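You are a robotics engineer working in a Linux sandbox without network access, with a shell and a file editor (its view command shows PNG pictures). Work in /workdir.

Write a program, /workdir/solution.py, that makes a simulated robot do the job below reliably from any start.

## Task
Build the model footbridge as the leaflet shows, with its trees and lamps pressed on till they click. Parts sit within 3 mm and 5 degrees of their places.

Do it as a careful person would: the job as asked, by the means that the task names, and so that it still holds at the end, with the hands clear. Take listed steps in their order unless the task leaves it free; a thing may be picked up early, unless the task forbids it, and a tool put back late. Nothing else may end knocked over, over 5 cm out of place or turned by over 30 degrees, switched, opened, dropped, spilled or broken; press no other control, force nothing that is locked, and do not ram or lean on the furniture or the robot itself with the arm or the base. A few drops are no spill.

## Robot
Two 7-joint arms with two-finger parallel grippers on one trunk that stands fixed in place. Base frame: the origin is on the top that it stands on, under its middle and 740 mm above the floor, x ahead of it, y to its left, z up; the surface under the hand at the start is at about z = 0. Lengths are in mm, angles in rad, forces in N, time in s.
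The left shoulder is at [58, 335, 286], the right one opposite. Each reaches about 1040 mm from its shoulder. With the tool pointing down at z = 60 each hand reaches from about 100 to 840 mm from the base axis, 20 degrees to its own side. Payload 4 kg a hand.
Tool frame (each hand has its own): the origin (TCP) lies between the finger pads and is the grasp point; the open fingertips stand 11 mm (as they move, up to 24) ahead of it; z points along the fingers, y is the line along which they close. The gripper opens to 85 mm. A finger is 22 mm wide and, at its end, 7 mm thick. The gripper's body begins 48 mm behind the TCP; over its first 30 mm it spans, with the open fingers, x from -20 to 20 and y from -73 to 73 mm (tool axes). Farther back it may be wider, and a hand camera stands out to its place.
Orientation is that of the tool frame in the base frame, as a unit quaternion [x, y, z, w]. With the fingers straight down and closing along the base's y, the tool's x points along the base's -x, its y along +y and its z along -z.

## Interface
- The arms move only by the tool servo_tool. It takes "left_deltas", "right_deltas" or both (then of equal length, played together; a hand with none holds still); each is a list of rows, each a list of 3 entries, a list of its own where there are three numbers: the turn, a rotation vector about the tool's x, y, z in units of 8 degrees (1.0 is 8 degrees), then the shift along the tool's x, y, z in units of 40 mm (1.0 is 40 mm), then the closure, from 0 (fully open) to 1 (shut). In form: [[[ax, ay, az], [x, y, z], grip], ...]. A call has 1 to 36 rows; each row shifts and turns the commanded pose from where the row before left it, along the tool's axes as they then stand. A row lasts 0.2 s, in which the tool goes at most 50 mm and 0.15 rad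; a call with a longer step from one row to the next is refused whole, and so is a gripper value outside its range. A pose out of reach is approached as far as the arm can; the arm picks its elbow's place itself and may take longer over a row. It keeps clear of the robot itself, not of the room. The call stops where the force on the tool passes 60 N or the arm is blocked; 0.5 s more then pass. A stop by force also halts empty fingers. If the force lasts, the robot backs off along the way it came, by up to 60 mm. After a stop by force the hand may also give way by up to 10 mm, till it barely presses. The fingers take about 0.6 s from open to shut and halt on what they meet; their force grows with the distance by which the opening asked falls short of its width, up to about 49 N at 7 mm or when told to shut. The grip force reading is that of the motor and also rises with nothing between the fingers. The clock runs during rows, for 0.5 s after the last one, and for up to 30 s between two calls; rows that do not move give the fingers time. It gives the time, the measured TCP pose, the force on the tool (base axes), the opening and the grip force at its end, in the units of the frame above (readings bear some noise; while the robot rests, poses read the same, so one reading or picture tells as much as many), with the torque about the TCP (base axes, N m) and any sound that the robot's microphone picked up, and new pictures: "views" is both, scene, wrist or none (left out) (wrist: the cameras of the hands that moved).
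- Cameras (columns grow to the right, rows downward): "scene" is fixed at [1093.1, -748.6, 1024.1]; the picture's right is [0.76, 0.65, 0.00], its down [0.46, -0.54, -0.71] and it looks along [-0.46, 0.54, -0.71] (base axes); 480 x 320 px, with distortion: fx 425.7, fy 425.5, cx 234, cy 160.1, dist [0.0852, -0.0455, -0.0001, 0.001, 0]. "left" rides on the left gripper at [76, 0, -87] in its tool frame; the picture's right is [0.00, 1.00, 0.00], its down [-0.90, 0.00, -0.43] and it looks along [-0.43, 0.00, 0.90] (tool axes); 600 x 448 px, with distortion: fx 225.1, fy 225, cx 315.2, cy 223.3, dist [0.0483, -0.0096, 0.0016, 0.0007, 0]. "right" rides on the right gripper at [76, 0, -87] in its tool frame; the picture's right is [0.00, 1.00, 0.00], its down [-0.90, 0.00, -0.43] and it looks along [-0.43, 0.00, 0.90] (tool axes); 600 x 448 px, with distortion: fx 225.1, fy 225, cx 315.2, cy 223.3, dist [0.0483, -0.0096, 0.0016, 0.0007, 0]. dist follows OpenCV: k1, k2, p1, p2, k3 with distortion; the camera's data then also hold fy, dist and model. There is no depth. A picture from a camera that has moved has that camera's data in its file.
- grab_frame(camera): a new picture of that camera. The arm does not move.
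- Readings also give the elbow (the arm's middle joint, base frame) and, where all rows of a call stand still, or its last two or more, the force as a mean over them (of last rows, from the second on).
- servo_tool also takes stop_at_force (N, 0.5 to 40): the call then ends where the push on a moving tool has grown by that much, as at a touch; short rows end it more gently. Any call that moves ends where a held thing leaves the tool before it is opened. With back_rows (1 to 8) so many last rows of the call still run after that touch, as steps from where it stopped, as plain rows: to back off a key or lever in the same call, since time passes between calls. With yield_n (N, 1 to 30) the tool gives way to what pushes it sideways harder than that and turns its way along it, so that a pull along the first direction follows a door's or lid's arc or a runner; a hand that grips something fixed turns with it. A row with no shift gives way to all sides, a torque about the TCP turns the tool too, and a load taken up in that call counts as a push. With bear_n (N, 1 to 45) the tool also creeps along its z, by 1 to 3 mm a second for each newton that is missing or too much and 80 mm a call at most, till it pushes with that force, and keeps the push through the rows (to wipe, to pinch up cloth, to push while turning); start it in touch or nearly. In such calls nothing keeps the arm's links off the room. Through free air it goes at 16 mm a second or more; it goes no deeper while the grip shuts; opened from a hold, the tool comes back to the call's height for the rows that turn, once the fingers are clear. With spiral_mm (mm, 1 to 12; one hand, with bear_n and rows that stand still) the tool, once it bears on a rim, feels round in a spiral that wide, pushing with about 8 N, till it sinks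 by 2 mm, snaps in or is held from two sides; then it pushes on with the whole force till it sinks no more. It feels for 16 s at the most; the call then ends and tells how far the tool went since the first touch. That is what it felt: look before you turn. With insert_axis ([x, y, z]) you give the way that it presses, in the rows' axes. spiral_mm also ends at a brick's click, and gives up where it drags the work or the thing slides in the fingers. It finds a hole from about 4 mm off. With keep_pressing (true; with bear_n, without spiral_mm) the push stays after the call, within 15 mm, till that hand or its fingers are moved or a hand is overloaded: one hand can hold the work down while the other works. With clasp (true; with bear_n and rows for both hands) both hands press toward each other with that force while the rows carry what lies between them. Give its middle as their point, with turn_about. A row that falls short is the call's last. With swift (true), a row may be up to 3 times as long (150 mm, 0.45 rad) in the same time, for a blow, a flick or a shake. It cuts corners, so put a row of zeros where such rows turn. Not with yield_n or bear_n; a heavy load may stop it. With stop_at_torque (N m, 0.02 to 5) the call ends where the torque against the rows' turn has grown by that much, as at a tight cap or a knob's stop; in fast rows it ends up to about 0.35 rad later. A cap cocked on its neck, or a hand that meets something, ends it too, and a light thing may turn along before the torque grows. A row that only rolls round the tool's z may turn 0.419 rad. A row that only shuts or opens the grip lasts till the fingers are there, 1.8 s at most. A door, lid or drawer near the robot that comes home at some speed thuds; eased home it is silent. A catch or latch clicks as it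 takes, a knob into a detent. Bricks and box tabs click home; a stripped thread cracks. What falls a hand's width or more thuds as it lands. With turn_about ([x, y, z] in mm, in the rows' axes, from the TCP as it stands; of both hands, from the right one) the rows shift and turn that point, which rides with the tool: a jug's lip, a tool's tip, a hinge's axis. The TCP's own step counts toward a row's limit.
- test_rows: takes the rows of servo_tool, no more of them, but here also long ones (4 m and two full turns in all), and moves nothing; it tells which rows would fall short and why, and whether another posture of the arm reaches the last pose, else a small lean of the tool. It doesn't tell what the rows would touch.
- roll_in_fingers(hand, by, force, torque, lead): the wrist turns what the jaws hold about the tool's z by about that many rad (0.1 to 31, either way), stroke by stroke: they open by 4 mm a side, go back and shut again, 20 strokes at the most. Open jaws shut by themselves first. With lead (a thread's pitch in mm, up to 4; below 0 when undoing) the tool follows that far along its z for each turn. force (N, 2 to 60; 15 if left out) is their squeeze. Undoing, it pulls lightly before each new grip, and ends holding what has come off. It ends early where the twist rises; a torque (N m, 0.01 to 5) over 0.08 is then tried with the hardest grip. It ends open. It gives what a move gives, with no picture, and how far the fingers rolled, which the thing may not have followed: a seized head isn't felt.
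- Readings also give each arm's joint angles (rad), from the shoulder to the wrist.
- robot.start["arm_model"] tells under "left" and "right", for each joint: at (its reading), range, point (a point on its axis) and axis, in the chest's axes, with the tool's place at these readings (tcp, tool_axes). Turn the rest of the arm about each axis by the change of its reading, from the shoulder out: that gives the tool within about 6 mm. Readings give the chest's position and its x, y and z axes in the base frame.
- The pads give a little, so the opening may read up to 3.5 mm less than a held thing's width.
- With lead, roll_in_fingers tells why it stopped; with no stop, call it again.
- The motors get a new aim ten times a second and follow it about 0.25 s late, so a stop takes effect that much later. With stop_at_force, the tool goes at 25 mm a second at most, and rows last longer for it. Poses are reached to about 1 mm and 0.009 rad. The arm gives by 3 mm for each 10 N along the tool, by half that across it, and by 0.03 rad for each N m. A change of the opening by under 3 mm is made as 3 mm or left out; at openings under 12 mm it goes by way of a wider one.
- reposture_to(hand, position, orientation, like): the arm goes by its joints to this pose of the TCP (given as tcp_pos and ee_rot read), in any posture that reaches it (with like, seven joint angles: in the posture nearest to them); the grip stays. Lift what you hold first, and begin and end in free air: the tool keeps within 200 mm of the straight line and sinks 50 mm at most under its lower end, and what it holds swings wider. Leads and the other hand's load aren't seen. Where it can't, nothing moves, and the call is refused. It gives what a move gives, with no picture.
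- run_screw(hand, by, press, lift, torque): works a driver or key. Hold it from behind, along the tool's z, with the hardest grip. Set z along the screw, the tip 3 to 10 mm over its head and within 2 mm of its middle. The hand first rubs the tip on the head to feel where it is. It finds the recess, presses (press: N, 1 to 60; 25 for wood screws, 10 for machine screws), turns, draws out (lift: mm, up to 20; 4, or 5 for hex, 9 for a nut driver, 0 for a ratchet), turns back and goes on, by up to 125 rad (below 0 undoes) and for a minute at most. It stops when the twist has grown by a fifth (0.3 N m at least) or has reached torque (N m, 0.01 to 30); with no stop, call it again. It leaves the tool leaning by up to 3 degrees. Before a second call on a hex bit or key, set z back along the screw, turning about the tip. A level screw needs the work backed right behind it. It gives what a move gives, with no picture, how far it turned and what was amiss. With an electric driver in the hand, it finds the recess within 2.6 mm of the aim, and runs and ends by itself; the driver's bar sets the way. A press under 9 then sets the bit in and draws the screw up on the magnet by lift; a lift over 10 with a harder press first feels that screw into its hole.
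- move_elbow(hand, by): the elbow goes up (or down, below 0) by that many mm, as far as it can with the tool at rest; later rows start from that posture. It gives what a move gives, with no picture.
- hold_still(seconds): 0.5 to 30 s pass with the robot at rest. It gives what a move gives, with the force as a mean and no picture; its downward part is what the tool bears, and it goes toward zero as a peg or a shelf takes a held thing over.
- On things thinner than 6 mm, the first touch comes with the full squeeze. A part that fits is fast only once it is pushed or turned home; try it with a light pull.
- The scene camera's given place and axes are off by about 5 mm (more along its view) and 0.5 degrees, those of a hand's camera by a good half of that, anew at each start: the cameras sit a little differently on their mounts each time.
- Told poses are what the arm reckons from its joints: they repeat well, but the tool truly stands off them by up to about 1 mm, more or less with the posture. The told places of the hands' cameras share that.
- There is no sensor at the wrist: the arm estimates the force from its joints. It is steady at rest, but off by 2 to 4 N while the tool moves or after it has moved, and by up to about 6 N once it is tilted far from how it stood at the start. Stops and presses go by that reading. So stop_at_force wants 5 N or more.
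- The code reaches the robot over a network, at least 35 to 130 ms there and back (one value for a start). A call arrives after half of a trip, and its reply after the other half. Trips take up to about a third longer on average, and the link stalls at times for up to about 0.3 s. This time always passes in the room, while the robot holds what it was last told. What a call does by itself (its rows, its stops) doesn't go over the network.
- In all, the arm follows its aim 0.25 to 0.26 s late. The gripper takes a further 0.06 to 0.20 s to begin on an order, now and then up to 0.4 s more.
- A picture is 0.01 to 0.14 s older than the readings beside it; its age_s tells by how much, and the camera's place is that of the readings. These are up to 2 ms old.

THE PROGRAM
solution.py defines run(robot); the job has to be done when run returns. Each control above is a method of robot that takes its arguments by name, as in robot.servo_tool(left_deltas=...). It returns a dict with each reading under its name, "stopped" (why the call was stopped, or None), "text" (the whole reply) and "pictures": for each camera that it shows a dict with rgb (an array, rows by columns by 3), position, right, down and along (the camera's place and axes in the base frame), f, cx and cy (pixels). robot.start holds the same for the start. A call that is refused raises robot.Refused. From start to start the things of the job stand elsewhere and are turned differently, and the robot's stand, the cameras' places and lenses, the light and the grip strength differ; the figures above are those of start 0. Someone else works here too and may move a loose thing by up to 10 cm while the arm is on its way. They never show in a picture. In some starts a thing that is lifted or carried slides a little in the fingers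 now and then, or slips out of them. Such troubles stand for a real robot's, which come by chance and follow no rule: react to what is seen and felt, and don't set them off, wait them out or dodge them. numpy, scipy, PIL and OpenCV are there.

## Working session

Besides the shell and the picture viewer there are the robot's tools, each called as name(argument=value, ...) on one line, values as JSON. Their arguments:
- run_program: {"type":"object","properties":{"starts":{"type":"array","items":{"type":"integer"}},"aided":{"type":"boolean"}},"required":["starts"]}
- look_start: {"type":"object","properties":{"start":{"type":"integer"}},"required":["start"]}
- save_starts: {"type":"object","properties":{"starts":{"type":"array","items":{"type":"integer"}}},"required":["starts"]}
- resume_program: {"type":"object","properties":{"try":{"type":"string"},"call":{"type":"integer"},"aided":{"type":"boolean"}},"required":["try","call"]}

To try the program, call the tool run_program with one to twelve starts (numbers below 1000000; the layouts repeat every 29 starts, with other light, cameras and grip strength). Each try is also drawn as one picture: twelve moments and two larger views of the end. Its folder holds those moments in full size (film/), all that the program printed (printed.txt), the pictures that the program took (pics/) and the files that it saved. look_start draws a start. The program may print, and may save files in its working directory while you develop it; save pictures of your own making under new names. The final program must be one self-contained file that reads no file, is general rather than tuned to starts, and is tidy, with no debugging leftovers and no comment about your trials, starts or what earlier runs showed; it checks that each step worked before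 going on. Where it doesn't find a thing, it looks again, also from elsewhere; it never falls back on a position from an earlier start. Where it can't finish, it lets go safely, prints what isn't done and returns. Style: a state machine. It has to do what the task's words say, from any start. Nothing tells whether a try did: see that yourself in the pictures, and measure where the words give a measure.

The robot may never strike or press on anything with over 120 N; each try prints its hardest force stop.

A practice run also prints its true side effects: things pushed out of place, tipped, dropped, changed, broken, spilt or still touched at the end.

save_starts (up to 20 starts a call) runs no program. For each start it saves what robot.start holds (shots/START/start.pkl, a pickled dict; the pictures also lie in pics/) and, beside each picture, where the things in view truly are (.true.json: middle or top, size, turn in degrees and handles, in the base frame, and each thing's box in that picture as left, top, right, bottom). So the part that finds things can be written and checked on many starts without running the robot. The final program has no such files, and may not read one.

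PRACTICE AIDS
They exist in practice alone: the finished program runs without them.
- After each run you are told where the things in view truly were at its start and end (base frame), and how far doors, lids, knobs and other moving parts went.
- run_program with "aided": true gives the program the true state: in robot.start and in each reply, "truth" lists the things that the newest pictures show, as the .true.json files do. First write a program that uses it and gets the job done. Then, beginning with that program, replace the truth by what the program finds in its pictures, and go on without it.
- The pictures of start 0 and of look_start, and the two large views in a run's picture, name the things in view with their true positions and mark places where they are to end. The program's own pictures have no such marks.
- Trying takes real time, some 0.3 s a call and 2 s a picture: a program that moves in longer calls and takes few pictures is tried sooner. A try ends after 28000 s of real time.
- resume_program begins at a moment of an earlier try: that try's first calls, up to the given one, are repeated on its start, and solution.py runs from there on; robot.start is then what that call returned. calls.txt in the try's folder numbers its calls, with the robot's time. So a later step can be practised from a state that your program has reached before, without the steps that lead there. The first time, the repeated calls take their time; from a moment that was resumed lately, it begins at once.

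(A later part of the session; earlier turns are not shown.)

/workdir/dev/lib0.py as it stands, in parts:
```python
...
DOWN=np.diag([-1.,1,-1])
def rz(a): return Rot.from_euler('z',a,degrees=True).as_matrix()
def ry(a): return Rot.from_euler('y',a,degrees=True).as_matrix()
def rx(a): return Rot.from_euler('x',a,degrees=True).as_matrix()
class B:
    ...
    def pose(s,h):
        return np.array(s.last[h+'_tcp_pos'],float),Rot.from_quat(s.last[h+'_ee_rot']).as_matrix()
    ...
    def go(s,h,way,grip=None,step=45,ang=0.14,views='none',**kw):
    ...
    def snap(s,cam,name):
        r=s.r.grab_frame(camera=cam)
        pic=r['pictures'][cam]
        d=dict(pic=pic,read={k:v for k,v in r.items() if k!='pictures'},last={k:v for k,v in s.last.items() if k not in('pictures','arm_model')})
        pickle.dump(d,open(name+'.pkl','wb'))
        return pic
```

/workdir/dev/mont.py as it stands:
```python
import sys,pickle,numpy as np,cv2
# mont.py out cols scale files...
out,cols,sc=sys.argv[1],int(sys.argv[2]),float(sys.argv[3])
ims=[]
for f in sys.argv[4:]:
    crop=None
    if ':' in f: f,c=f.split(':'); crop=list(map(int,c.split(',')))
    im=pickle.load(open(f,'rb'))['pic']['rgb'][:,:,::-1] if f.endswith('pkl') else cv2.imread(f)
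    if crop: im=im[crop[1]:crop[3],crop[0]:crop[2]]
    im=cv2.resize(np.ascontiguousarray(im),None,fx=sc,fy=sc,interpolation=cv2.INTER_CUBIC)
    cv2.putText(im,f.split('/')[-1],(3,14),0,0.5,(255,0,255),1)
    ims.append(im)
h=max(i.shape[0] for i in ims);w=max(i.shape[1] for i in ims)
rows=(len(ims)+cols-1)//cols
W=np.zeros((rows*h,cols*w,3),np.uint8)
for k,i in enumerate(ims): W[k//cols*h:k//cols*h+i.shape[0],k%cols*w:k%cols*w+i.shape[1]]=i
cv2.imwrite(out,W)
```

View /workdir/pics/a.png

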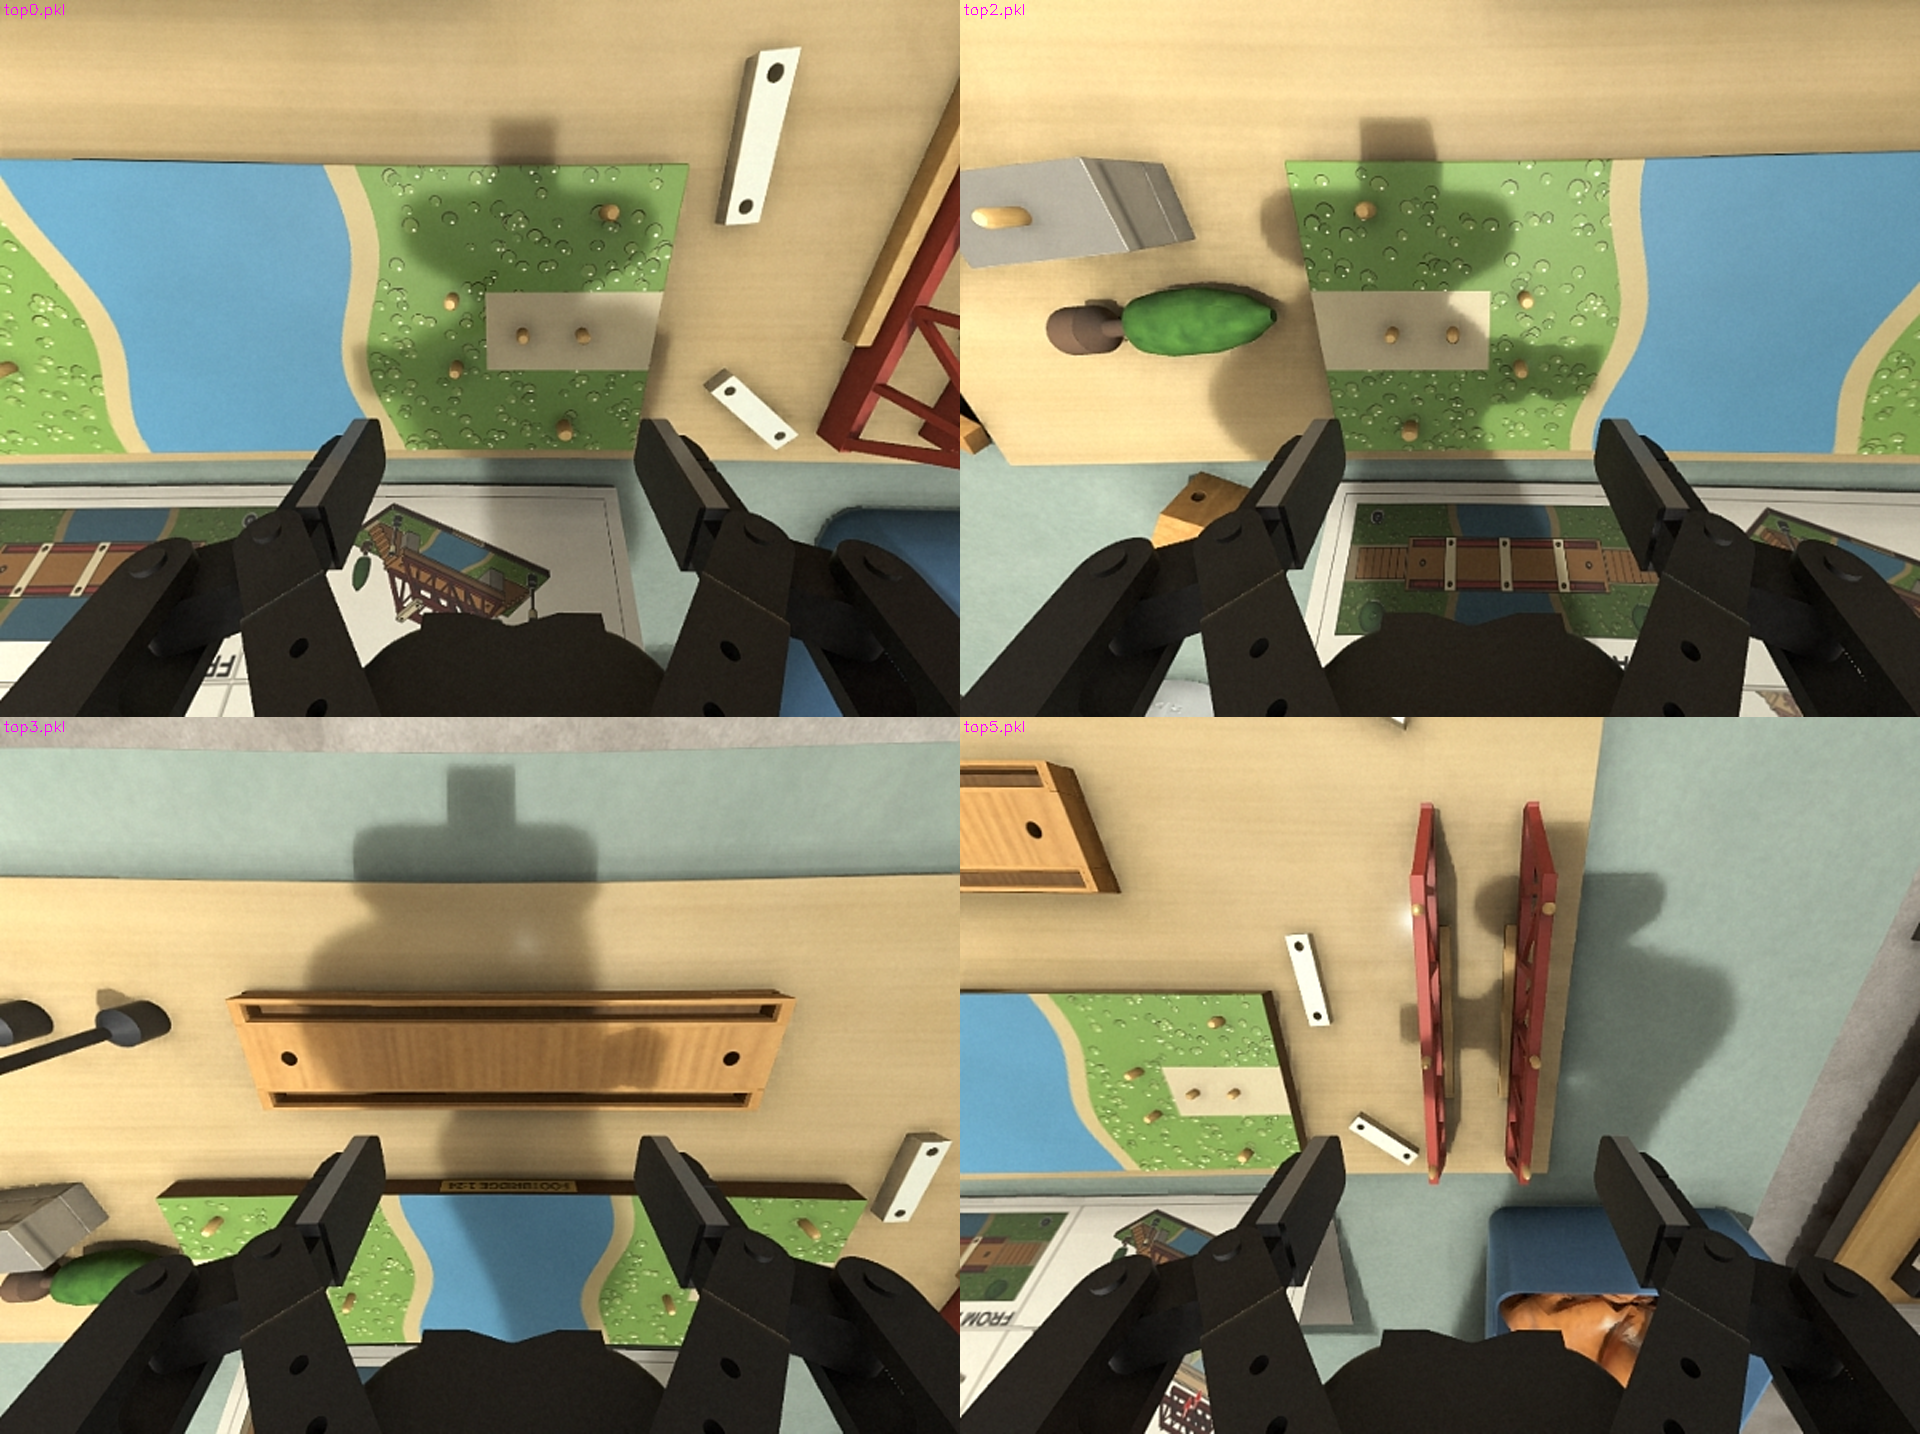

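View /workdir/pics/b.png

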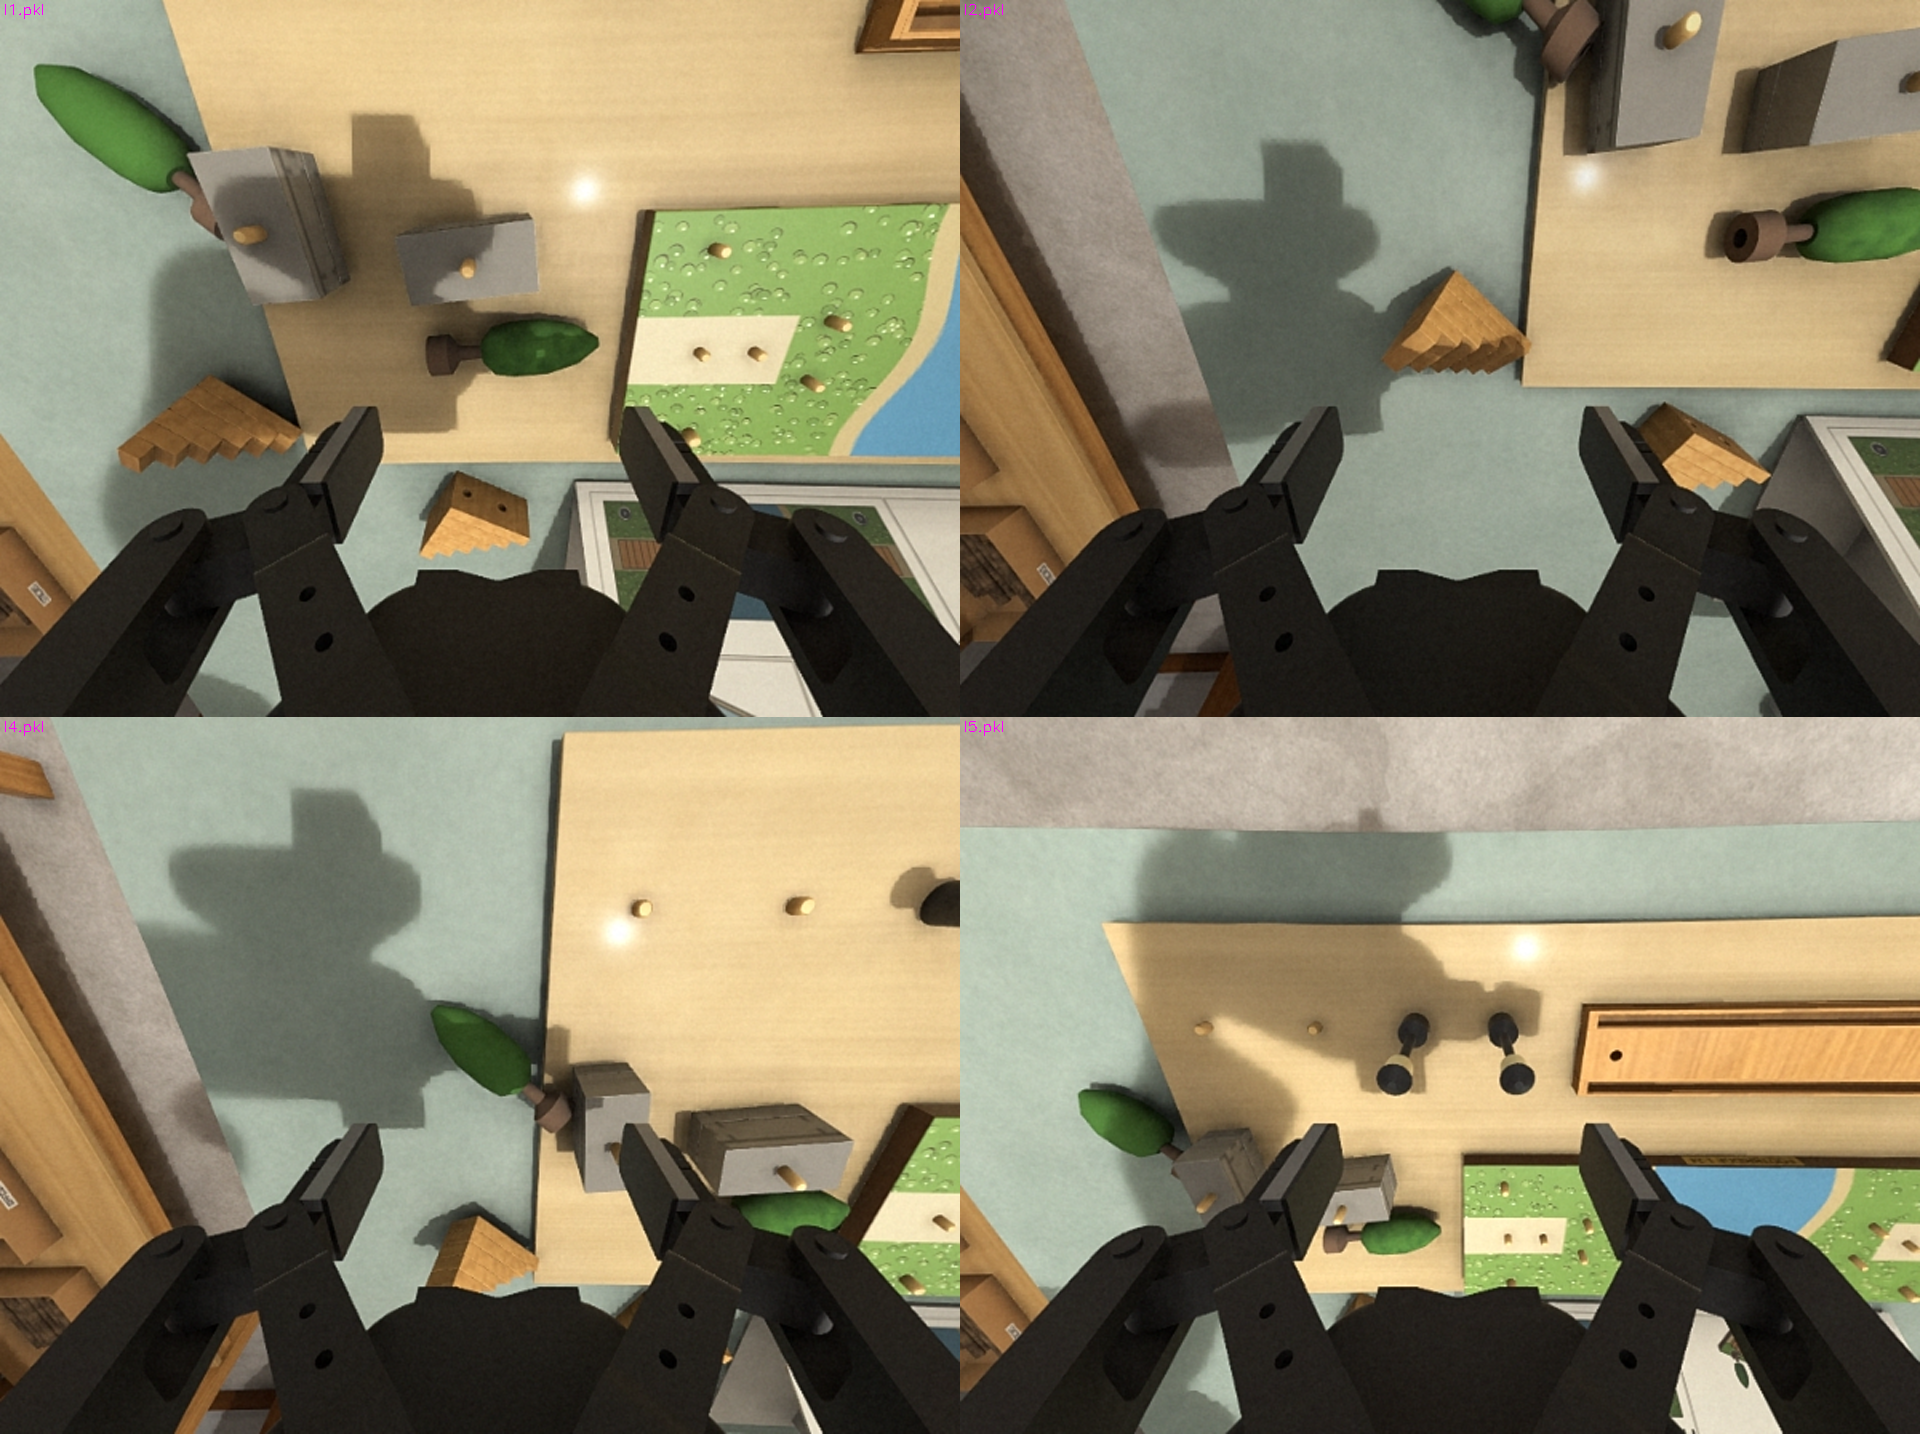

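```bash
cd /workdir; python3 - <<'E'
import json,glob,collections
S=collections.defaultdict(set)
for f in glob.glob('shots/*/pics/*.true.json'):
    for t in json.load(open(f))['things']: S[t['name']].add(tuple(t['size']))
print(dict(S))
import pickle,os
for s in sorted(map(int,os.listdir('shots'))):
    f=f'shots/{s}/start.pkl'
    if not os.path.exists(f): continue
    d=pickle.load(open(f,'rb')); p=d['pictures']['left'];q=d['pictures']['right']
    print(s,d['left_tcp_pos'],d['right_tcp_pos'],d['left_ee_rot']==[0,1,0,0],d['right_ee_rot']==[0,1,0,0],p['f'],p['cx'],p['cy'],p['dist'][:2],q['f'],p['rgb'].shape[:2],d['left_joint angles'][6],d['right_joint angles'][6])
E
pip list 2>/dev/null | head -40; which gcc g++ cc
python3 dev/mont.py pics/a.png 4 0.8 $(for s in 1 2 3 4 5 6 7 8 9 10 11 12 13 15 16 17 18 19 20 25; do echo shots/$s/pics/000_left.png:0,0,600,330; done)
```

```text
{'bridge baseboard': {(400.0, 140.0, 26.0)}, 'bridge deck': {(250.0, 58.0, 15.0)}, 'bridge pier': {(30.0, 58.0, 48.0)}, 'bridge stair': {(60.0, 34.0, 51.0)}, 'bridge truss': {(236.0, 6.0, 85.0)}, 'cross beam': {(14.0, 58.0, 9.0)}, 'model street lamp': {(18.0, 18.0, 84.0)}, 'model tree': {(30.0, 30.0, 90.0)}, 'bridge project board': {(800.0, 320.0, 21.0)}, 'bridge leaflet': {(420.0, 193.0, 265.0)}}
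0 [405.3, 216.9, 290.2] [444.1, -119.7, 336.7] True True 225.1 315.2 223.3 [ 0.0483 -0.0096] 225.1 (448, 600) 2.595 2.512
1 [390.2, 244.4, 350.2] [368.7, -75.3, 342.8] False True 225.1 315.2 223.3 [ 0.0483 -0.0096] 225.1 (448, 600) 2.267 2.396
2 [466.2, 279.6, 340.7] [432.3, -156.3, 308.3] False True 225.1 315.2 223.3 [ 0.0483 -0.0096] 225.1 (448, 600) 2.627 2.47
3 [498.7, 342.4, 339.4] [437.9, -139.6, 326.6] False True 225.1 315.2 223.3 [ 0.0483 -0.0096] 225.1 (448, 600) -2.773 2.454
4 [467.5, 275.3, 287.7] [450.0, -90.1, 254.2] False False 225.1 315.2 223.3 [ 0.0483 -0.0096] 225.1 (448, 600) 2.429 2.4
5 [519.8, 319.6, 259.1] [451.9, -84.4, 277.1] False False 225.1 315.2 223.3 [ 0.0483 -0.0096] 225.1 (448, 600) 2.697 2.396
6 [388.2, 246.4, 344.9] [448.8, -99.8, 262.9] False True 225.1 315.2 223.3 [ 0.0483 -0.0096] 225.1 (448, 600) 2.182 2.407
7 [511.3, 290.1, 267.3] [452.6, -80.4, 302.9] False True 225.1 315.2 223.3 [ 0.0483 -0.0096] 225.1 (448, 600) 2.532 2.463
8 [488.7, 239.2, 320.7] [432.9, -155.1, 322.3] False True 225.1 315.2 223.3 [ 0.0483 -0.0096] 225.1 (448, 600) 2.688 2.489
9 [387.6, 248.3, 353.5] [451.6, -88.4, 292.3] False False 225.1 315.2 223.3 [ 0.0483 -0.0096] 225.1 (448, 600) 2.164 2.426
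10 [522.5, 346.1, 263.8] [437.8, -140.8, 263.2] True False 225.1 315.2 223.3 [ 0.0483 -0.0096] 225.1 (448, 600) -2.681 2.452
11 [447.5, 439.7, 346.5] [376.2, -7.9, 284.0] False False 225.1 315.2 223.3 [ 0.0483 -0.0096] 225.1 (448, 600) -2.429 2.346
12 [471.3, 271.4, 259.4] [451.4, -88.2, 274.3] False True 225.1 315.2 223.3 [ 0.0483 -0.0096] 225.1 (448, 600) 2.347 2.396
13 [383.0, 253.8, 326.6] [438.6, -138.8, 274.3] False False 225.1 315.2 223.3 [ 0.0483 -0.0096] 225.1 (448, 600) 2.283 2.457
15 [467.7, 277.1, 317.4] [449.4, -92.2, 270.4] False False 225.1 315.2 223.3 [ 0.0483 -0.0096] 225.1 (448, 600) 2.608 2.395
16 [416.5, 194.1, 351.4] [433.0, -156.2, 344.6] False True 225.1 315.2 223.3 [ 0.0483 -0.0096] 225.1 (448, 600) 2.679 2.484
17 [438.0, 137.7, 319.7] [494.7, -225.4, 283.4] True False 225.1 315.2 223.3 [ 0.0483 -0.0096] 225.1 (448, 600) 2.539 2.428
18 [420.6, 186.5, 286.7] [449.7, -94.0, 267.6] True False 225.1 315.2 223.3 [ 0.0483 -0.0096] 225.1 (448, 600) 2.491 2.742
19 [403.0, 223.0, 319.0] [442.7, -122.3, 335.4] False False 225.1 315.2 223.3 [ 0.0483 -0.0096] 225.1 (448, 600) 2.356 2.473
20 [432.2, 330.9, 262.2] [442.4, -124.2, 311.9] False False 225.1 315.2 223.3 [ 0.0483 -0.0096] 225.1 (448, 600) 2.45 2.443
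22 [456.8, 295.3, 285.9] [449.7, -90.7, 282.4] False False 225.1 315.2 223.3 [ 0.0483 -0.0096] 225.1 (448, 600) 2.204 2.421
23 [394.9, 235.6, 328.2] [441.0, -129.2, 323.2] False False 225.1 315.2 223.3 [ 0.0483 -0.0096] 225.1 (448, 600) 2.21 2.44
24 [446.8, 308.8, 312.2] [450.8, -91.2, 307.6] False True 225.1 315.2 223.3 [ 0.0483 -0.0096] 225.1 (448, 600) 2.377 2.442
25 [452.6, 301.2, 312.8] [427.2, -170.8, 333.0] False False 225.1 315.2 223.3 [ 0.0483 -0.0096] 225.1 (448, 600) 2.421 2.517
26 [425.3, 338.7, 317.9] [446.0, -112.7, 280.2] False False 225.1 315.2 223.3 [ 0.0483 -0.0096] 225.1 (448, 600) 2.285 2.428
27 [481.7, 253.4, 285.0] [442.5, -125.0, 335.8] False True 225.1 315.2 223.3 [ 0.0483 -0.0096] 225.1 (448, 600) 2.662 2.494
28 [394.3, 237.1, 299.7] [367.3, -82.5, 327.8] True False 225.1 315.2 223.3 [ 0.0483 -0.0096] 225.1 (448, 600) 2.121 2.403
43 [424.8, 175.1, 347.3] [432.0, -157.9, 349.2] True False 225.1 315.2 223.3 [ 0.0483 -0.0096] 225.1 (448, 600) 2.424 2.52which: no gcc in (/usr/local/sbin:/usr/local/bin:/usr/sbin:/usr/bin:/sbin:/bin)
which: no g++ in (/usr/local/sbin:/usr/local/bin:/usr/sbin:/usr/bin:/sbin:/bin)
which: no cc in (/usr/local/sbin:/usr/local/bin:/usr/sbin:/usr/bin:/sbin:/bin)
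```

View /workdir/pics/a.png

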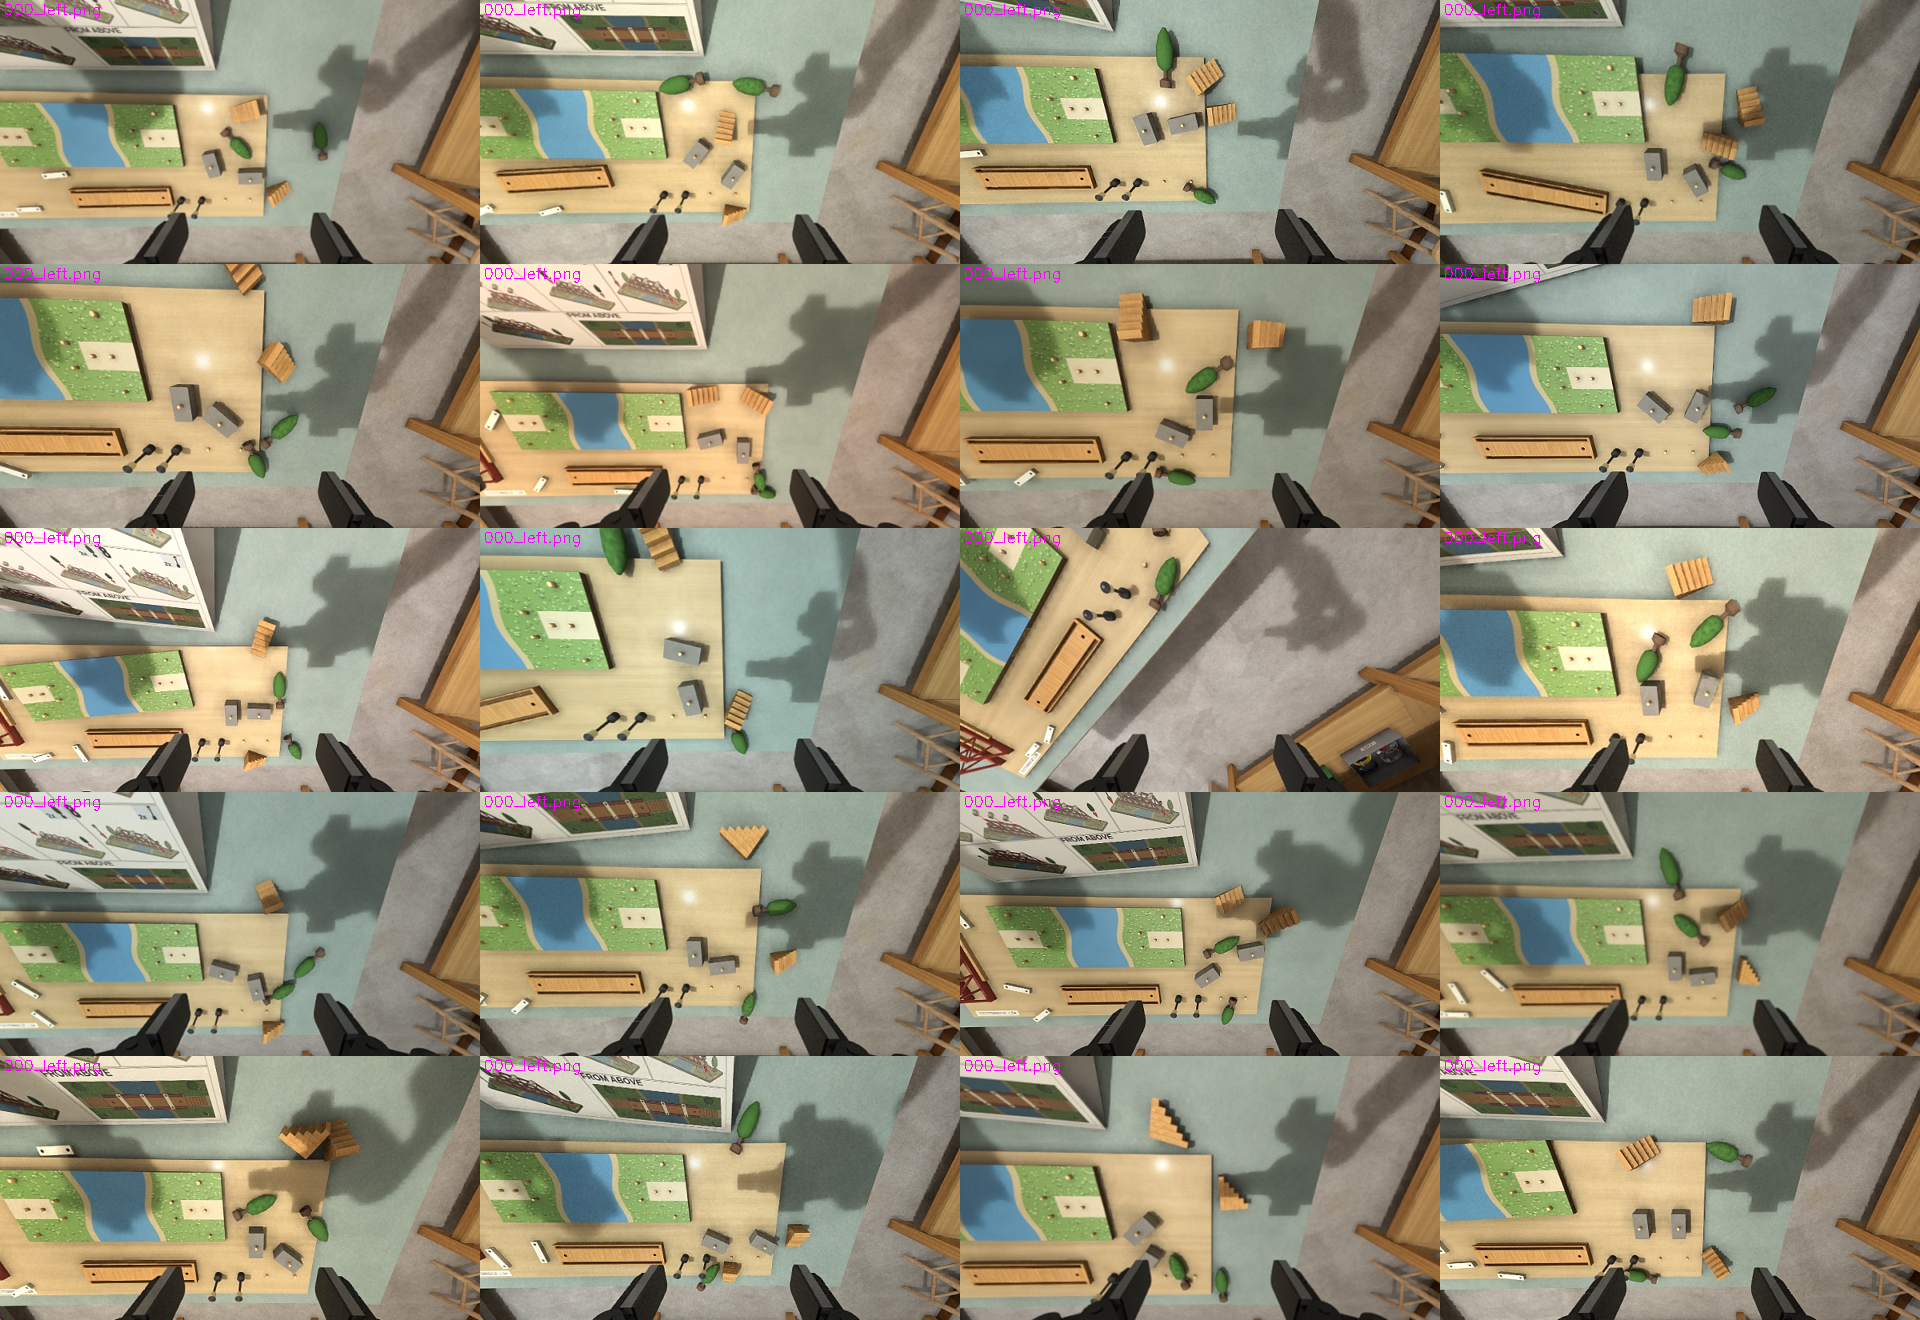

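```bash
cd /workdir; cat > dev/e2.py <<'E'
def gw(w): return float(np.clip(1-w/85.3,0,1))
def run(robot):
    b=B(robot)
    D=rz(180)@DOWN
    b.go('left',[([450,300,300],rz(90)@DOWN),([450,300,250],D)])
    b.go('right',[([500,-200,330],rz(-90)@DOWN),([500,-200,250],D)])
    h='right'
    print('--- settle')
    for i in range(3):
        b.last=robot.hold_still(seconds=0.5); print(b.last['right_tcp_pos'],b.last['right_ee_rot'])
    print('--- zero rows')
    for i in range(3):
        b.last=robot.servo_tool(right_deltas=[[[0,0,0],[0,0,0],0]]); print(b.last['right_tcp_pos'],b.last['right_ee_rot'],b.last['t'])
    print('--- small steps along tool x of 0.3')
    for i in range(8):
        b.last=robot.servo_tool(right_deltas=[[[0,0,0],[0.3/40,0,0],0]]); print(b.last['right_tcp_pos'],b.last['right_ee_rot'])
    print('--- small steps along tool x of -0.5')
    for i in range(6):
        b.last=robot.servo_tool(right_deltas=[[[0,0,0],[-0.5/40,0,0],0]]); print(b.last['right_tcp_pos'],b.last['right_ee_rot'])
    print('--- z steps 10')
    for i in range(6):
        b.last=robot.servo_tool(right_deltas=[[[0,0,0],[0,0,5/40],0]]*2); print(b.last['right_tcp_pos'],b.last['right_ee_rot'])
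    print('--- converge')
    for i in range(4): b.go(h,[([520,-150,220],D)])
    print(robot.test_rows(right_deltas=[[[0,0,0],[10,0,0],0]]))
    print(robot.test_rows(right_deltas=[[[0,0,0],[1,0,0],0]]))
    # the right camera looks at the left gripper
    Rr=rx(65)@rz(90)@DOWN
    b.go(h,[([520,-90,200],rz(-90)@DOWN)])
    b.go(h,[([520,-90,230],rx(70)@rz(-90)@DOWN)])
    for yaw,w in [(180,85),(90,85),(90,34),(90,0),(135,0),(180,0),(270,85)]:
        b.go('left',[([520,130,230],rz(yaw)@DOWN)],grip=gw(w))
        b.last=robot.hold_still(seconds=0.6)
        b.snap('right','g%d_%d'%(yaw,w)); b.snap('left','own%d_%d'%(yaw,w))
    b.go('left',[([506,213,150],rz(186)@DOWN)],grip=gw(50))
    b.go('left',[([506,213,150],rz(96)@DOWN),([506,213,52],rz(96)@DOWN)],grip=gw(50),step=20)
    b.snap('left','pier_pre')
    b.last=robot.servo_tool(left_deltas=[[[0,0,0],[0,0,0],1]]); b.g['left']=1; print(b.last['text'])
    b.go('left',[([506,213,150],rz(96)@DOWN)]); b.snap('left','pier_in')
    b.go('left',[([520,110,230],rz(90)@DOWN)])
    b.snap('right','pier_side')
    b.go('left',[([520,20,260],rx(-75)@rz(90)@DOWN)])
    b.snap('right','pier_under')
    b.go('left',[([520,110,230],rz(90)@DOWN),([506,213,150],rz(96)@DOWN),([506,213,60],rz(96)@DOWN)])
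    r=b.go('left',[([506,213,45],rz(96)@DOWN)],step=4,stop_at_force=6); print(r['text'])
    b.last=robot.servo_tool(left_deltas=[[[0,0,0],[0,0,0],gw(45)]]); b.g['left']=gw(45)
    b.go('left',[([506,213,200],rz(96)@DOWN)])
    b.go('right',[([520,-200,250],rz(-90)@DOWN)])
    for i,(x,y,z,yaw,t) in enumerate([(505,-330,110,-270,45),(505,-330,150,-270,20),(610,-70,70,-90,0),(610,30,60,-90,0),(610,-170,50,-180,0),(580,110,100,-45,40)]):
        R=rz(yaw)@DOWN@ry(-t)
        b.go(h,[(b.pose(h)[0]*[1,1,0]+[0,0,220],rz(-180)@DOWN),([x,y,220],R),([x,y,z],R)])
        b.snap(h,'c%d'%i)
E
cat dev/lib0.py dev/e2.py > solution.py
```

```text
(no output)
```

run_program(starts=[0])

```text
start 0: the program ran to its end; ended at 125 s after 91 calls; force stops 0; side effects: none; picture: runs/004_start0/film.png
truly, at the start (base frame, mm): bridge baseboard middle [455.0, -70.0, 25.0], turned 90.0 degrees; bridge deck middle [610.0, -70.0, 20.0], turned 90.0 degrees; bridge pier middle [506.0, 213.0, 36.0], turned -174.0 degrees; bridge stair middle [311.0, 221.0, 17.0], turned 60.0 degrees; bridge truss middle [505.0, -380.0, 55.0], turned -180.0 degrees; bridge pier middle [519.0, 297.0, 36.0], turned 95.0 degrees; bridge stair middle [399.0, 366.0, 31.0], turned 45.0 degrees; bridge truss middle [505.0, -435.0, 55.0], turned -180.0 degrees; cross beam middle [673.0, -346.0, 17.0], turned -24.0 degrees; cross beam middle [405.0, -334.0, 17.0], turned 140.0 degrees; cross beam middle [531.0, -298.0, 17.0], turned 94.0 degrees; model street lamp middle [625.0, 105.0, 54.0], turned 90.0 degrees; model tree middle [459.0, 194.0, 27.0], turned 166.0 degrees; model street lamp middle [625.0, 160.0, 54.0], turned 90.0 degrees; model tree middle [550.0, 354.0, 17.0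], turned 95.0 degrees; bridge leaflet middle [242.0, -61.0, 133.0], turned 89.0 degrees
truly, at the end (base frame, mm): bridge baseboard middle [455.0, -70.0, 25.0], turned 90.0 degrees; bridge deck middle [610.0, -70.0, 20.0], turned 90.0 degrees; bridge pier middle [506.0, 214.0, 36.0], turned -174.0 degrees; bridge stair middle [311.0, 221.0, 17.0], turned 60.0 degrees; bridge truss middle [505.0, -380.0, 55.0], turned 180.0 degrees; bridge pier middle [519.0, 297.0, 36.0], turned 95.0 degrees; bridge stair middle [398.0, 366.0, 30.0], turned 46.0 degrees; bridge truss middle [505.0, -435.0, 55.0], turned 180.0 degrees; cross beam middle [673.0, -346.0, 17.0], turned -24.0 degrees; cross beam middle [405.0, -334.0, 17.0], turned 140.0 degrees; cross beam middle [531.0, -298.0, 17.0], turned 94.0 degrees; model street lamp middle [625.0, 105.0, 54.0], turned 90.0 degrees; model tree middle [457.0, 193.0, 27.0], turned -175.0 degrees; model street lamp middle [625.0, 160.0, 54.0], turned 90.0 degrees; model tree middle [550.0, 354.0, 17.0], turned 95.0 degrees; bridge project board middle [525.0, -70.0, 11.0], turned 90.0 degrees
0.56  1.77  0.56  0.77  0.73] F [0.5, -0.9, -2.1] w 30.0
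STOP stopped in row 4 (left hand): the force on the tool changed by as much as was asked; the commanded pose now lies on the row's line, as far along as the tool got
left t 85.5 at [506.1 212.7  53. ] err [ 0.1 -0.3  8. ] [ 0.16  0.01 -0.16] q [-0.1   0.78 -0.55  1.77  0.56  0.76  0.72] F [0.3, 0.1, -0.5] w 30.0
t: 85.5
left_tcp_pos: [506.1, 212.7, 53.0]
left_ee_rot: [0.742, -0.67, -0.001, -0.001]
left_ft_force: [0.3, 0.1, -0.5]
left_torque: [0.0, 0.3, -0.07]
left_width: 30.0
left_gripper_force: 48.7
left_joint angles: [-0.099, 0.777, -0.553, 1.772, 0.565, 0.759, 0.721]
left_elbow: [349.9, 365.0, 589.0]
right_tcp_pos: [519.8, -90.1, 230.3]
right_ee_rot: [0.581, 0.579, 0.406, -0.402]
right_ft_force: [0.6, 2.2, 2.8]
right_torque: [-0.69, 0.28, 0.29]
right_width: 85.3
right_gripper_force: 0.1
right_joint angles: [-0.639, 0.956, -0.876, 1.782, -0.777, 0.82, 2.189]
right_elbow: [328.9, -539.1, 532.9]
left joints allow a turn about the tool's z of: [2.793, -5.236]
chest position: [-0.1, 0.1, 285.9]
chest axes: [[1.0, 0.0, 0.0], [0.0, 1.0, 0.0], [0.0, 0.0, 1.0]]
stopped in row 4 (left hand): the force on the tool changed by as much as was asked; the commanded pose now lies on the row's line, as far along as the tool got
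left t 88.2 at [505.  212.8 200.6] err [-1.  -0.2  0.6] [ 0.09 -0.08  0.32] q [-0.19  0.56 -0.69  1.61  0.38  1.12  0.86] F [0.5, -1.2, -1.6] w 44.8
right t 90.8 at [ 519.3 -200.2  249.5] err [-0.7 -0.2 -0.5] [-0.    0.16  0.16] q [ 0.07  0.47 -0.32  1.46  0.15  1.24  1.17] F [-1.5, 0.4, -0.3] w 85.3
right t 97.1 at [ 505.6 -329.6  109.7] err [ 0.6  0.4 -0.3] [ 0.18 -0.11  0.04] q [-0.33  0.81  0.21  1.68 -0.86  1.29 -0.53] F [0.4, 1.5, 2.0] w 85.3
right t 103.2 at [ 505.3 -330.5  149.6] err [ 0.3 -0.5 -0.4] [ 0.03 -0.01  0.08] q [-0.01  0.56  0.33  1.74 -0.59  1.06 -0.92] F [-0.6, 1.2, 1.2] w 85.3
right t 109.5 at [610.4 -70.4  70. ] err [ 0.4 -0.4  0. ] [-0.32 -0.   -0.16] q [ 0.33  0.95 -0.24  1.16  0.23  1.06  0.98] F [-1.6, -0.1, 1.0] w 85.3
right t 116.0 at [610.4  30.   60.5] err [0.4 0.  0.5] [ 0.08 -0.08 -0.16] q [ 0.51  1.07 -0.19  0.9   0.18  1.18  0.9 ] F [-0.2, 0.3, 0.6] w 85.3
right t 120.8 at [ 611.  -170.2   50.4] err [ 1.  -0.2  0.4] [-0.    0.11  0.11] q [ 0.34  0.89  0.11  1.35 -0.11  0.92 -0.2 ] F [-1.2, 0.4, 1.3] w 85.3
right t 124.7 at [592.2  -8.4 219.3] err [  12.2 -118.4  119.3] [ 19.99  -8.26 -54.4 ] q [0.75 1.02 0.03 0.58 0.4  1.75 0.61] F [-1.2, -0.7, 0.4] w 85.3
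```

```bash
cd /workdir; R=$(ls -d runs/* | tail -1); cut -c1-330 $R/printed.txt | grep -v -E "^(right_|chest|left_el|left_joint|left_ee)" | head -100
```

```text
left t 5.4 at [450.2 300.3 249.4] err [ 0.2  0.3 -0.6] [0.   0.23 0.23] q [-0.12  0.27 -0.24  1.74  0.07  1.14 -0.15] F [-0.1, -1.0, 0.6] w 85.3
right t 10.8 at [ 499.3 -200.   248.5] err [-0.7  0.  -1.5] [-0.11  0.11  0.23] q [ 0.41  0.41  0.18  1.54 -0.07  1.2  -0.21] F [-1.1, -0.4, 1.1] w 85.3
--- settle
[500.3, -200.2, 249.2] [1.0, 0.003, -0.001, 0.001]
[500.4, -200.2, 249.3] [1.0, 0.003, -0.001, 0.001]
[500.4, -200.2, 249.3] [1.0, 0.003, -0.001, 0.001]
--- zero rows
[500.4, -200.2, 249.3] [1.0, 0.003, -0.001, 0.001] 14.8
[500.4, -200.2, 249.3] [1.0, 0.003, -0.001, 0.001] 15.6
[500.4, -200.2, 249.3] [1.0, 0.003, -0.001, 0.001] 16.4
--- small steps along tool x of 0.3
[500.4, -200.2, 249.3] [1.0, 0.003, -0.001, 0.001]
[500.4, -200.2, 249.3] [1.0, 0.003, -0.001, 0.001]
[500.4, -200.2, 249.3] [1.0, 0.003, -0.001, 0.001]
[501.1, -199.4, 249.0] [1.0, 0.003, -0.001, 0.001]
[501.1, -199.5, 249.0] [1.0, 0.003, -0.001, 0.001]
[501.3, -199.7, 249.0] [1.0, -0.002, -0.001, 0.001]
[502.1, -200.7, 249.3] [1.0, -0.002, -0.001, 0.001]
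[502.1, -200.5, 249.2] [1.0, -0.002, -0.001, 0.001]
--- small steps along tool x of -0.5
[502.0, -200.6, 249.0] [1.0, -0.002, -0.001, 0.001]
[501.2, -199.7, 249.0] [1.0, -0.001, -0.001, 0.001]
[501.3, -199.8, 249.0] [1.0, -0.001, -0.001, 0.001]
[500.5, -200.5, 249.3] [1.0, -0.002, -0.001, 0.001]
[499.9, -199.6, 249.3] [1.0, -0.001, -0.001, 0.001]
[499.9, -199.7, 249.4] [1.0, -0.002, -0.001, 0.001]
--- z steps 10
[499.2, -200.5, 238.8] [1.0, -0.002, -0.001, 0.001]
[499.8, -200.3, 228.6] [1.0, -0.002, -0.001, 0.001]
[499.7, -200.1, 219.2] [1.0, -0.002, -0.001, 0.001]
[499.6, -200.4, 208.9] [1.0, -0.001, -0.001, 0.001]
[499.7, -200.4, 199.0] [1.0, -0.001, -0.001, 0.001]
[499.5, -200.2, 188.8] [1.0, -0.001, -0.001, 0.001]
--- converge
right t 34.3 at [ 519.5 -149.7  221. ] err [-0.5  0.3  1. ] [-0.11  0.    0.23] q [ 0.49  0.51  0.19  1.47 -0.1   1.17 -0.28] F [-0.2, 0.5, 0.3] w 85.3
right t 35.2 at [ 519.8 -150.1  219.5] err [-0.2 -0.1 -0.5] [-0.   -0.11 -0.34] q [ 0.49  0.51  0.19  1.48 -0.1   1.17 -0.29] F [-1.2, -0.1, -0.2] w 85.3
right t 36.0 at [ 520.5 -150.8  220.5] err [ 0.5 -0.8  0.5] [-0.   -0.11  0.34] q [ 0.49  0.51  0.19  1.47 -0.1   1.17 -0.28] F [-0.3, 0.6, 0.2] w 85.3
right t 36.8 at [ 520.1 -149.3  219.3] err [ 0.1  0.7 -0.7] [0.34 0.23 0.  ] q [ 0.49  0.51  0.19  1.47 -0.11  1.17 -0.28] F [-1.4, 0.3, 0.6] w 85.3
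{'stopped': None, 'text': 'right hand would fall short: row 1 (row 1: joint 4 at its end (1 is at the shoulder); short by 189.0 mm and 0.0 rad; no clear posture reaches the last pose from here)', 'right hand would fall short': 'row 1 (row 1: joint 4 at its end (1 is at the shoulder); short by 189.0 mm and 0.0 rad; no clear postu
{'stopped': None, 'text': 'every row is in reach', 'every row is in reach': '', 'pictures': {}}
right t 39.9 at [520.  -89.8 200.5] err [0.  0.2 0.5] [-0.08 -0.08  0.16] q [ 0.36  0.59 -0.21  1.4   0.13  1.16  0.99] F [0.2, -1.0, 0.4] w 85.3
right t 42.3 at [519.5 -89.7 230.4] err [-0.5  0.3  0.4] [-0.22 -0.24 -0.37] q [-0.64  0.96 -0.88  1.78 -0.78  0.82  2.19] F [0.6, 1.1, 0.9] w 85.3
left t 44.6 at [520.4 130.5 230. ] err [0.4 0.5 0. ] [0.   0.11 0.  ] q [ 0.23  0.54 -0.29  1.41  0.16  1.22 -0.54] F [0.0, -0.4, -0.6] w 85.3
left t 49.7 at [520.  130.3 230.4] err [0.  0.3 0.4] [ 0.08 -0.41  0.16] q [ 0.03  0.6  -0.65  1.41  0.38  1.25  0.85] F [0.0, -0.5, 0.2] w 85.3
left t 52.3 at [519.5 130.7 229.3] err [-0.5  0.7 -0.7] [ 0.    0.16 -0.16] q [ 0.02  0.61 -0.66  1.4   0.37  1.26  0.87] F [-0.5, -0.8, -0.3] w 34.0
left t 54.9 at [520.1 129.7 230.2] err [ 0.1 -0.3  0.2] [ 0.    0.16 -0.16] q [ 0.03  0.61 -0.66  1.4   0.37  1.26  0.87] F [0.0, -1.0, -0.7] w 0.0
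left t 58.0 at [519.9 129.3 229.8] err [-0.1 -0.7 -0.2] [-0.13 -0.32  0.33] q [ 0.12  0.56 -0.48  1.41  0.27  1.23  0.15] F [0.2, -1.5, -0.9] w 0.0
left t 61.1 at [520.1 130.2 229.9] err [ 0.1  0.2 -0.1] [ 0.11 -0.    0.  ] q [ 0.24  0.54 -0.28  1.41  0.15  1.22 -0.53] F [0.3, -1.0, 0.3] w 0.0
left t 65.4 at [519.7 129.6 230.5] err [-0.3 -0.4  0.5] [-0.08 -0.08  0.08] q [ 0.47  0.51  0.11  1.42 -0.06  1.21 -1.93] F [-0.4, 0.1, -0.6] w 85.3
left t 69.5 at [505.4 214.3 148.9] err [-0.6  1.3 -1.1] [0.22 0.13 0.31] q [ 0.08  0.55 -0.25  1.69  0.16  0.93 -0.51] F [0.2, -0.9, 0.7] w 50.0
left t 73.5 at [505.9 211.3  52.6] err [-0.1 -1.7  0.6] [-0.09  0.08  0.  ] q [-0.1   0.78 -0.56  1.77  0.57  0.76  0.71] F [0.8, -0.7, 0.4] w 50.0
t: 75.3
left_tcp_pos: [505.9, 211.5, 53.1]
left_ft_force: [0.3, -0.8, 0.6]
left_mean force: [0.39, -0.75, 0.62]
left_torque: [-0.09, 0.08, 0.09]
left_width: 30.0
left_gripper_force: 48.8
left joints allow a turn about the tool's z of: [2.793, -5.236]
left t 76.5 at [506.6 213.7 150.3] err [0.6 0.7 0.3] [-0.09  0.08  0.  ] q [-0.17  0.63 -0.67  1.68  0.45  0.99  0.82] F [-0.1, -0.6, -0.4] w 30.0
left t 77.8 at [519.6 110.  230.1] err [-0.4  0.   0.1] [ 0.08  0.08 -0.16] q [ 0.04  0.64 -0.72  1.37  0.43  1.29  0.79] F [0.8, 0.3, -0.5] w 30.0
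left t 80.4 at [521.   19.9 260.3] err [ 1.  -0.1  0.3] [-0.23  0.03  0.18] q [-0.67  1.31 -1.4   1.77 -0.07  0.5   1.54] F [3.9, -0.3, -1.1] w 30.0
left t 84.0 at [505.6 213.9  59.4] err [-0.4  0.9 -0.6] [ 0.16  0.01 -0.16] q [-0.11  0.76 -0.56  1.77  0.56  0.77  0.73] F [0.5, -0.9, -2.1] w 30.0
STOP stopped in row 4 (left hand): the force on the tool changed by as much as was asked; the commanded pose now lies on the row's line, as far along as the tool got
left t 85.5 at [506.1 212.7  53. ] err [ 0.1 -0.3  8. ] [ 0.16  0.01 -0.16] q [-0.1   0.78 -0.55  1.77  0.56  0.76  0.72] F [0.3, 0.1, -0.5] w 30.0
t: 85.5
left_tcp_pos: [506.1, 212.7, 53.0]
left_ft_force: [0.3, 0.1, -0.5]
left_torque: [0.0, 0.3, -0.07]
left_width: 30.0
left_gripper_force: 48.7
left joints allow a turn about the tool's z of: [2.793, -5.236]
stopped in row 4 (left hand): the force on the tool changed by as much as was asked; the commanded pose now lies on the row's line, as far along as the tool got
left t 88.2 at [505.  212.8 200.6] err [-1.  -0.2  0.6] [ 0.09 -0.08  0.32] q [-0.19  0.56 -0.69  1.61  0.38  1.12  0.86] F [0.5, -1.2, -1.6] w 44.8
right t 90.8 at [ 519.3 -200.2  249.5] err [-0.7 -0.2 -0.5] [-0.    0.16  0.16] q [ 0.07  0.47 -0.32  1.46  0.15  1.24  1.17] F [-1.5, 0.4, -0.3] w 85.3
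right t 97.1 at [ 505.6 -329.6  109.7] err [ 0.6  0.4 -0.3] [ 0.18 -0.11  0.04] q [-0.33  0.81  0.21  1.68 -0.86  1.29 -0.53] F [0.4, 1.5, 2.0] w 85.3
right t 103.2 at [ 505.3 -330.5  149.6] err [ 0.3 -0.5 -0.4] [ 0.03 -0.01  0.08] q [-0.01  0.56  0.33  1.74 -0.59  1.06 -0.92] F [-0.6, 1.2, 1.2] w 85.3
right t 109.5 at [610.4 -70.4  70. ] err [ 0.4 -0.4  0. ] [-0.32 -0.   -0.16] q [ 0.33  0.95 -0.24  1.16  0.23  1.06  0.98] F [-1.6, -0.1, 1.0] w 85.3
right t 116.0 at [610.4  30.   60.5] err [0.4 0.  0.5] [ 0.08 -0.08 -0.16] q [ 0.51  1.07 -0.19  0.9   0.18  1.18  0.9 ] F [-0.2, 0.3, 0.6] w 85.3
right t 120.8 at [ 611.  -170.2   50.4] err [ 1.  -0.2  0.4] [-0.    0.11  0.11] q [ 0.34  0.89  0.11  1.35 -0.11  0.92 -0.2 ] F [-1.2, 0.4, 1.3] w 85.3
right t 124.7 at [592.2  -8.4 219.3] err [  12.2 -118.4  119.3] [ 19.99  -8.26 -54.4 ] q [0.75 1.02 0.03 0.58 0.4  1.75 0.61] F [-1.2, -0.7, 0.4] w 85.3
```

```bash
cd /workdir; R=runs/004_start0; python3 dev/mont.py pics/a.png 3 1.05 $R/g180_85.pkl $R/g90_85.pkl $R/g90_0.pkl $R/g180_0.pkl $R/pier_side.pkl $R/pier_under.pkl $R/own90_34.pkl $R/own90_0.pkl $R/pier_in.pkl
```

```text
(no output)
```

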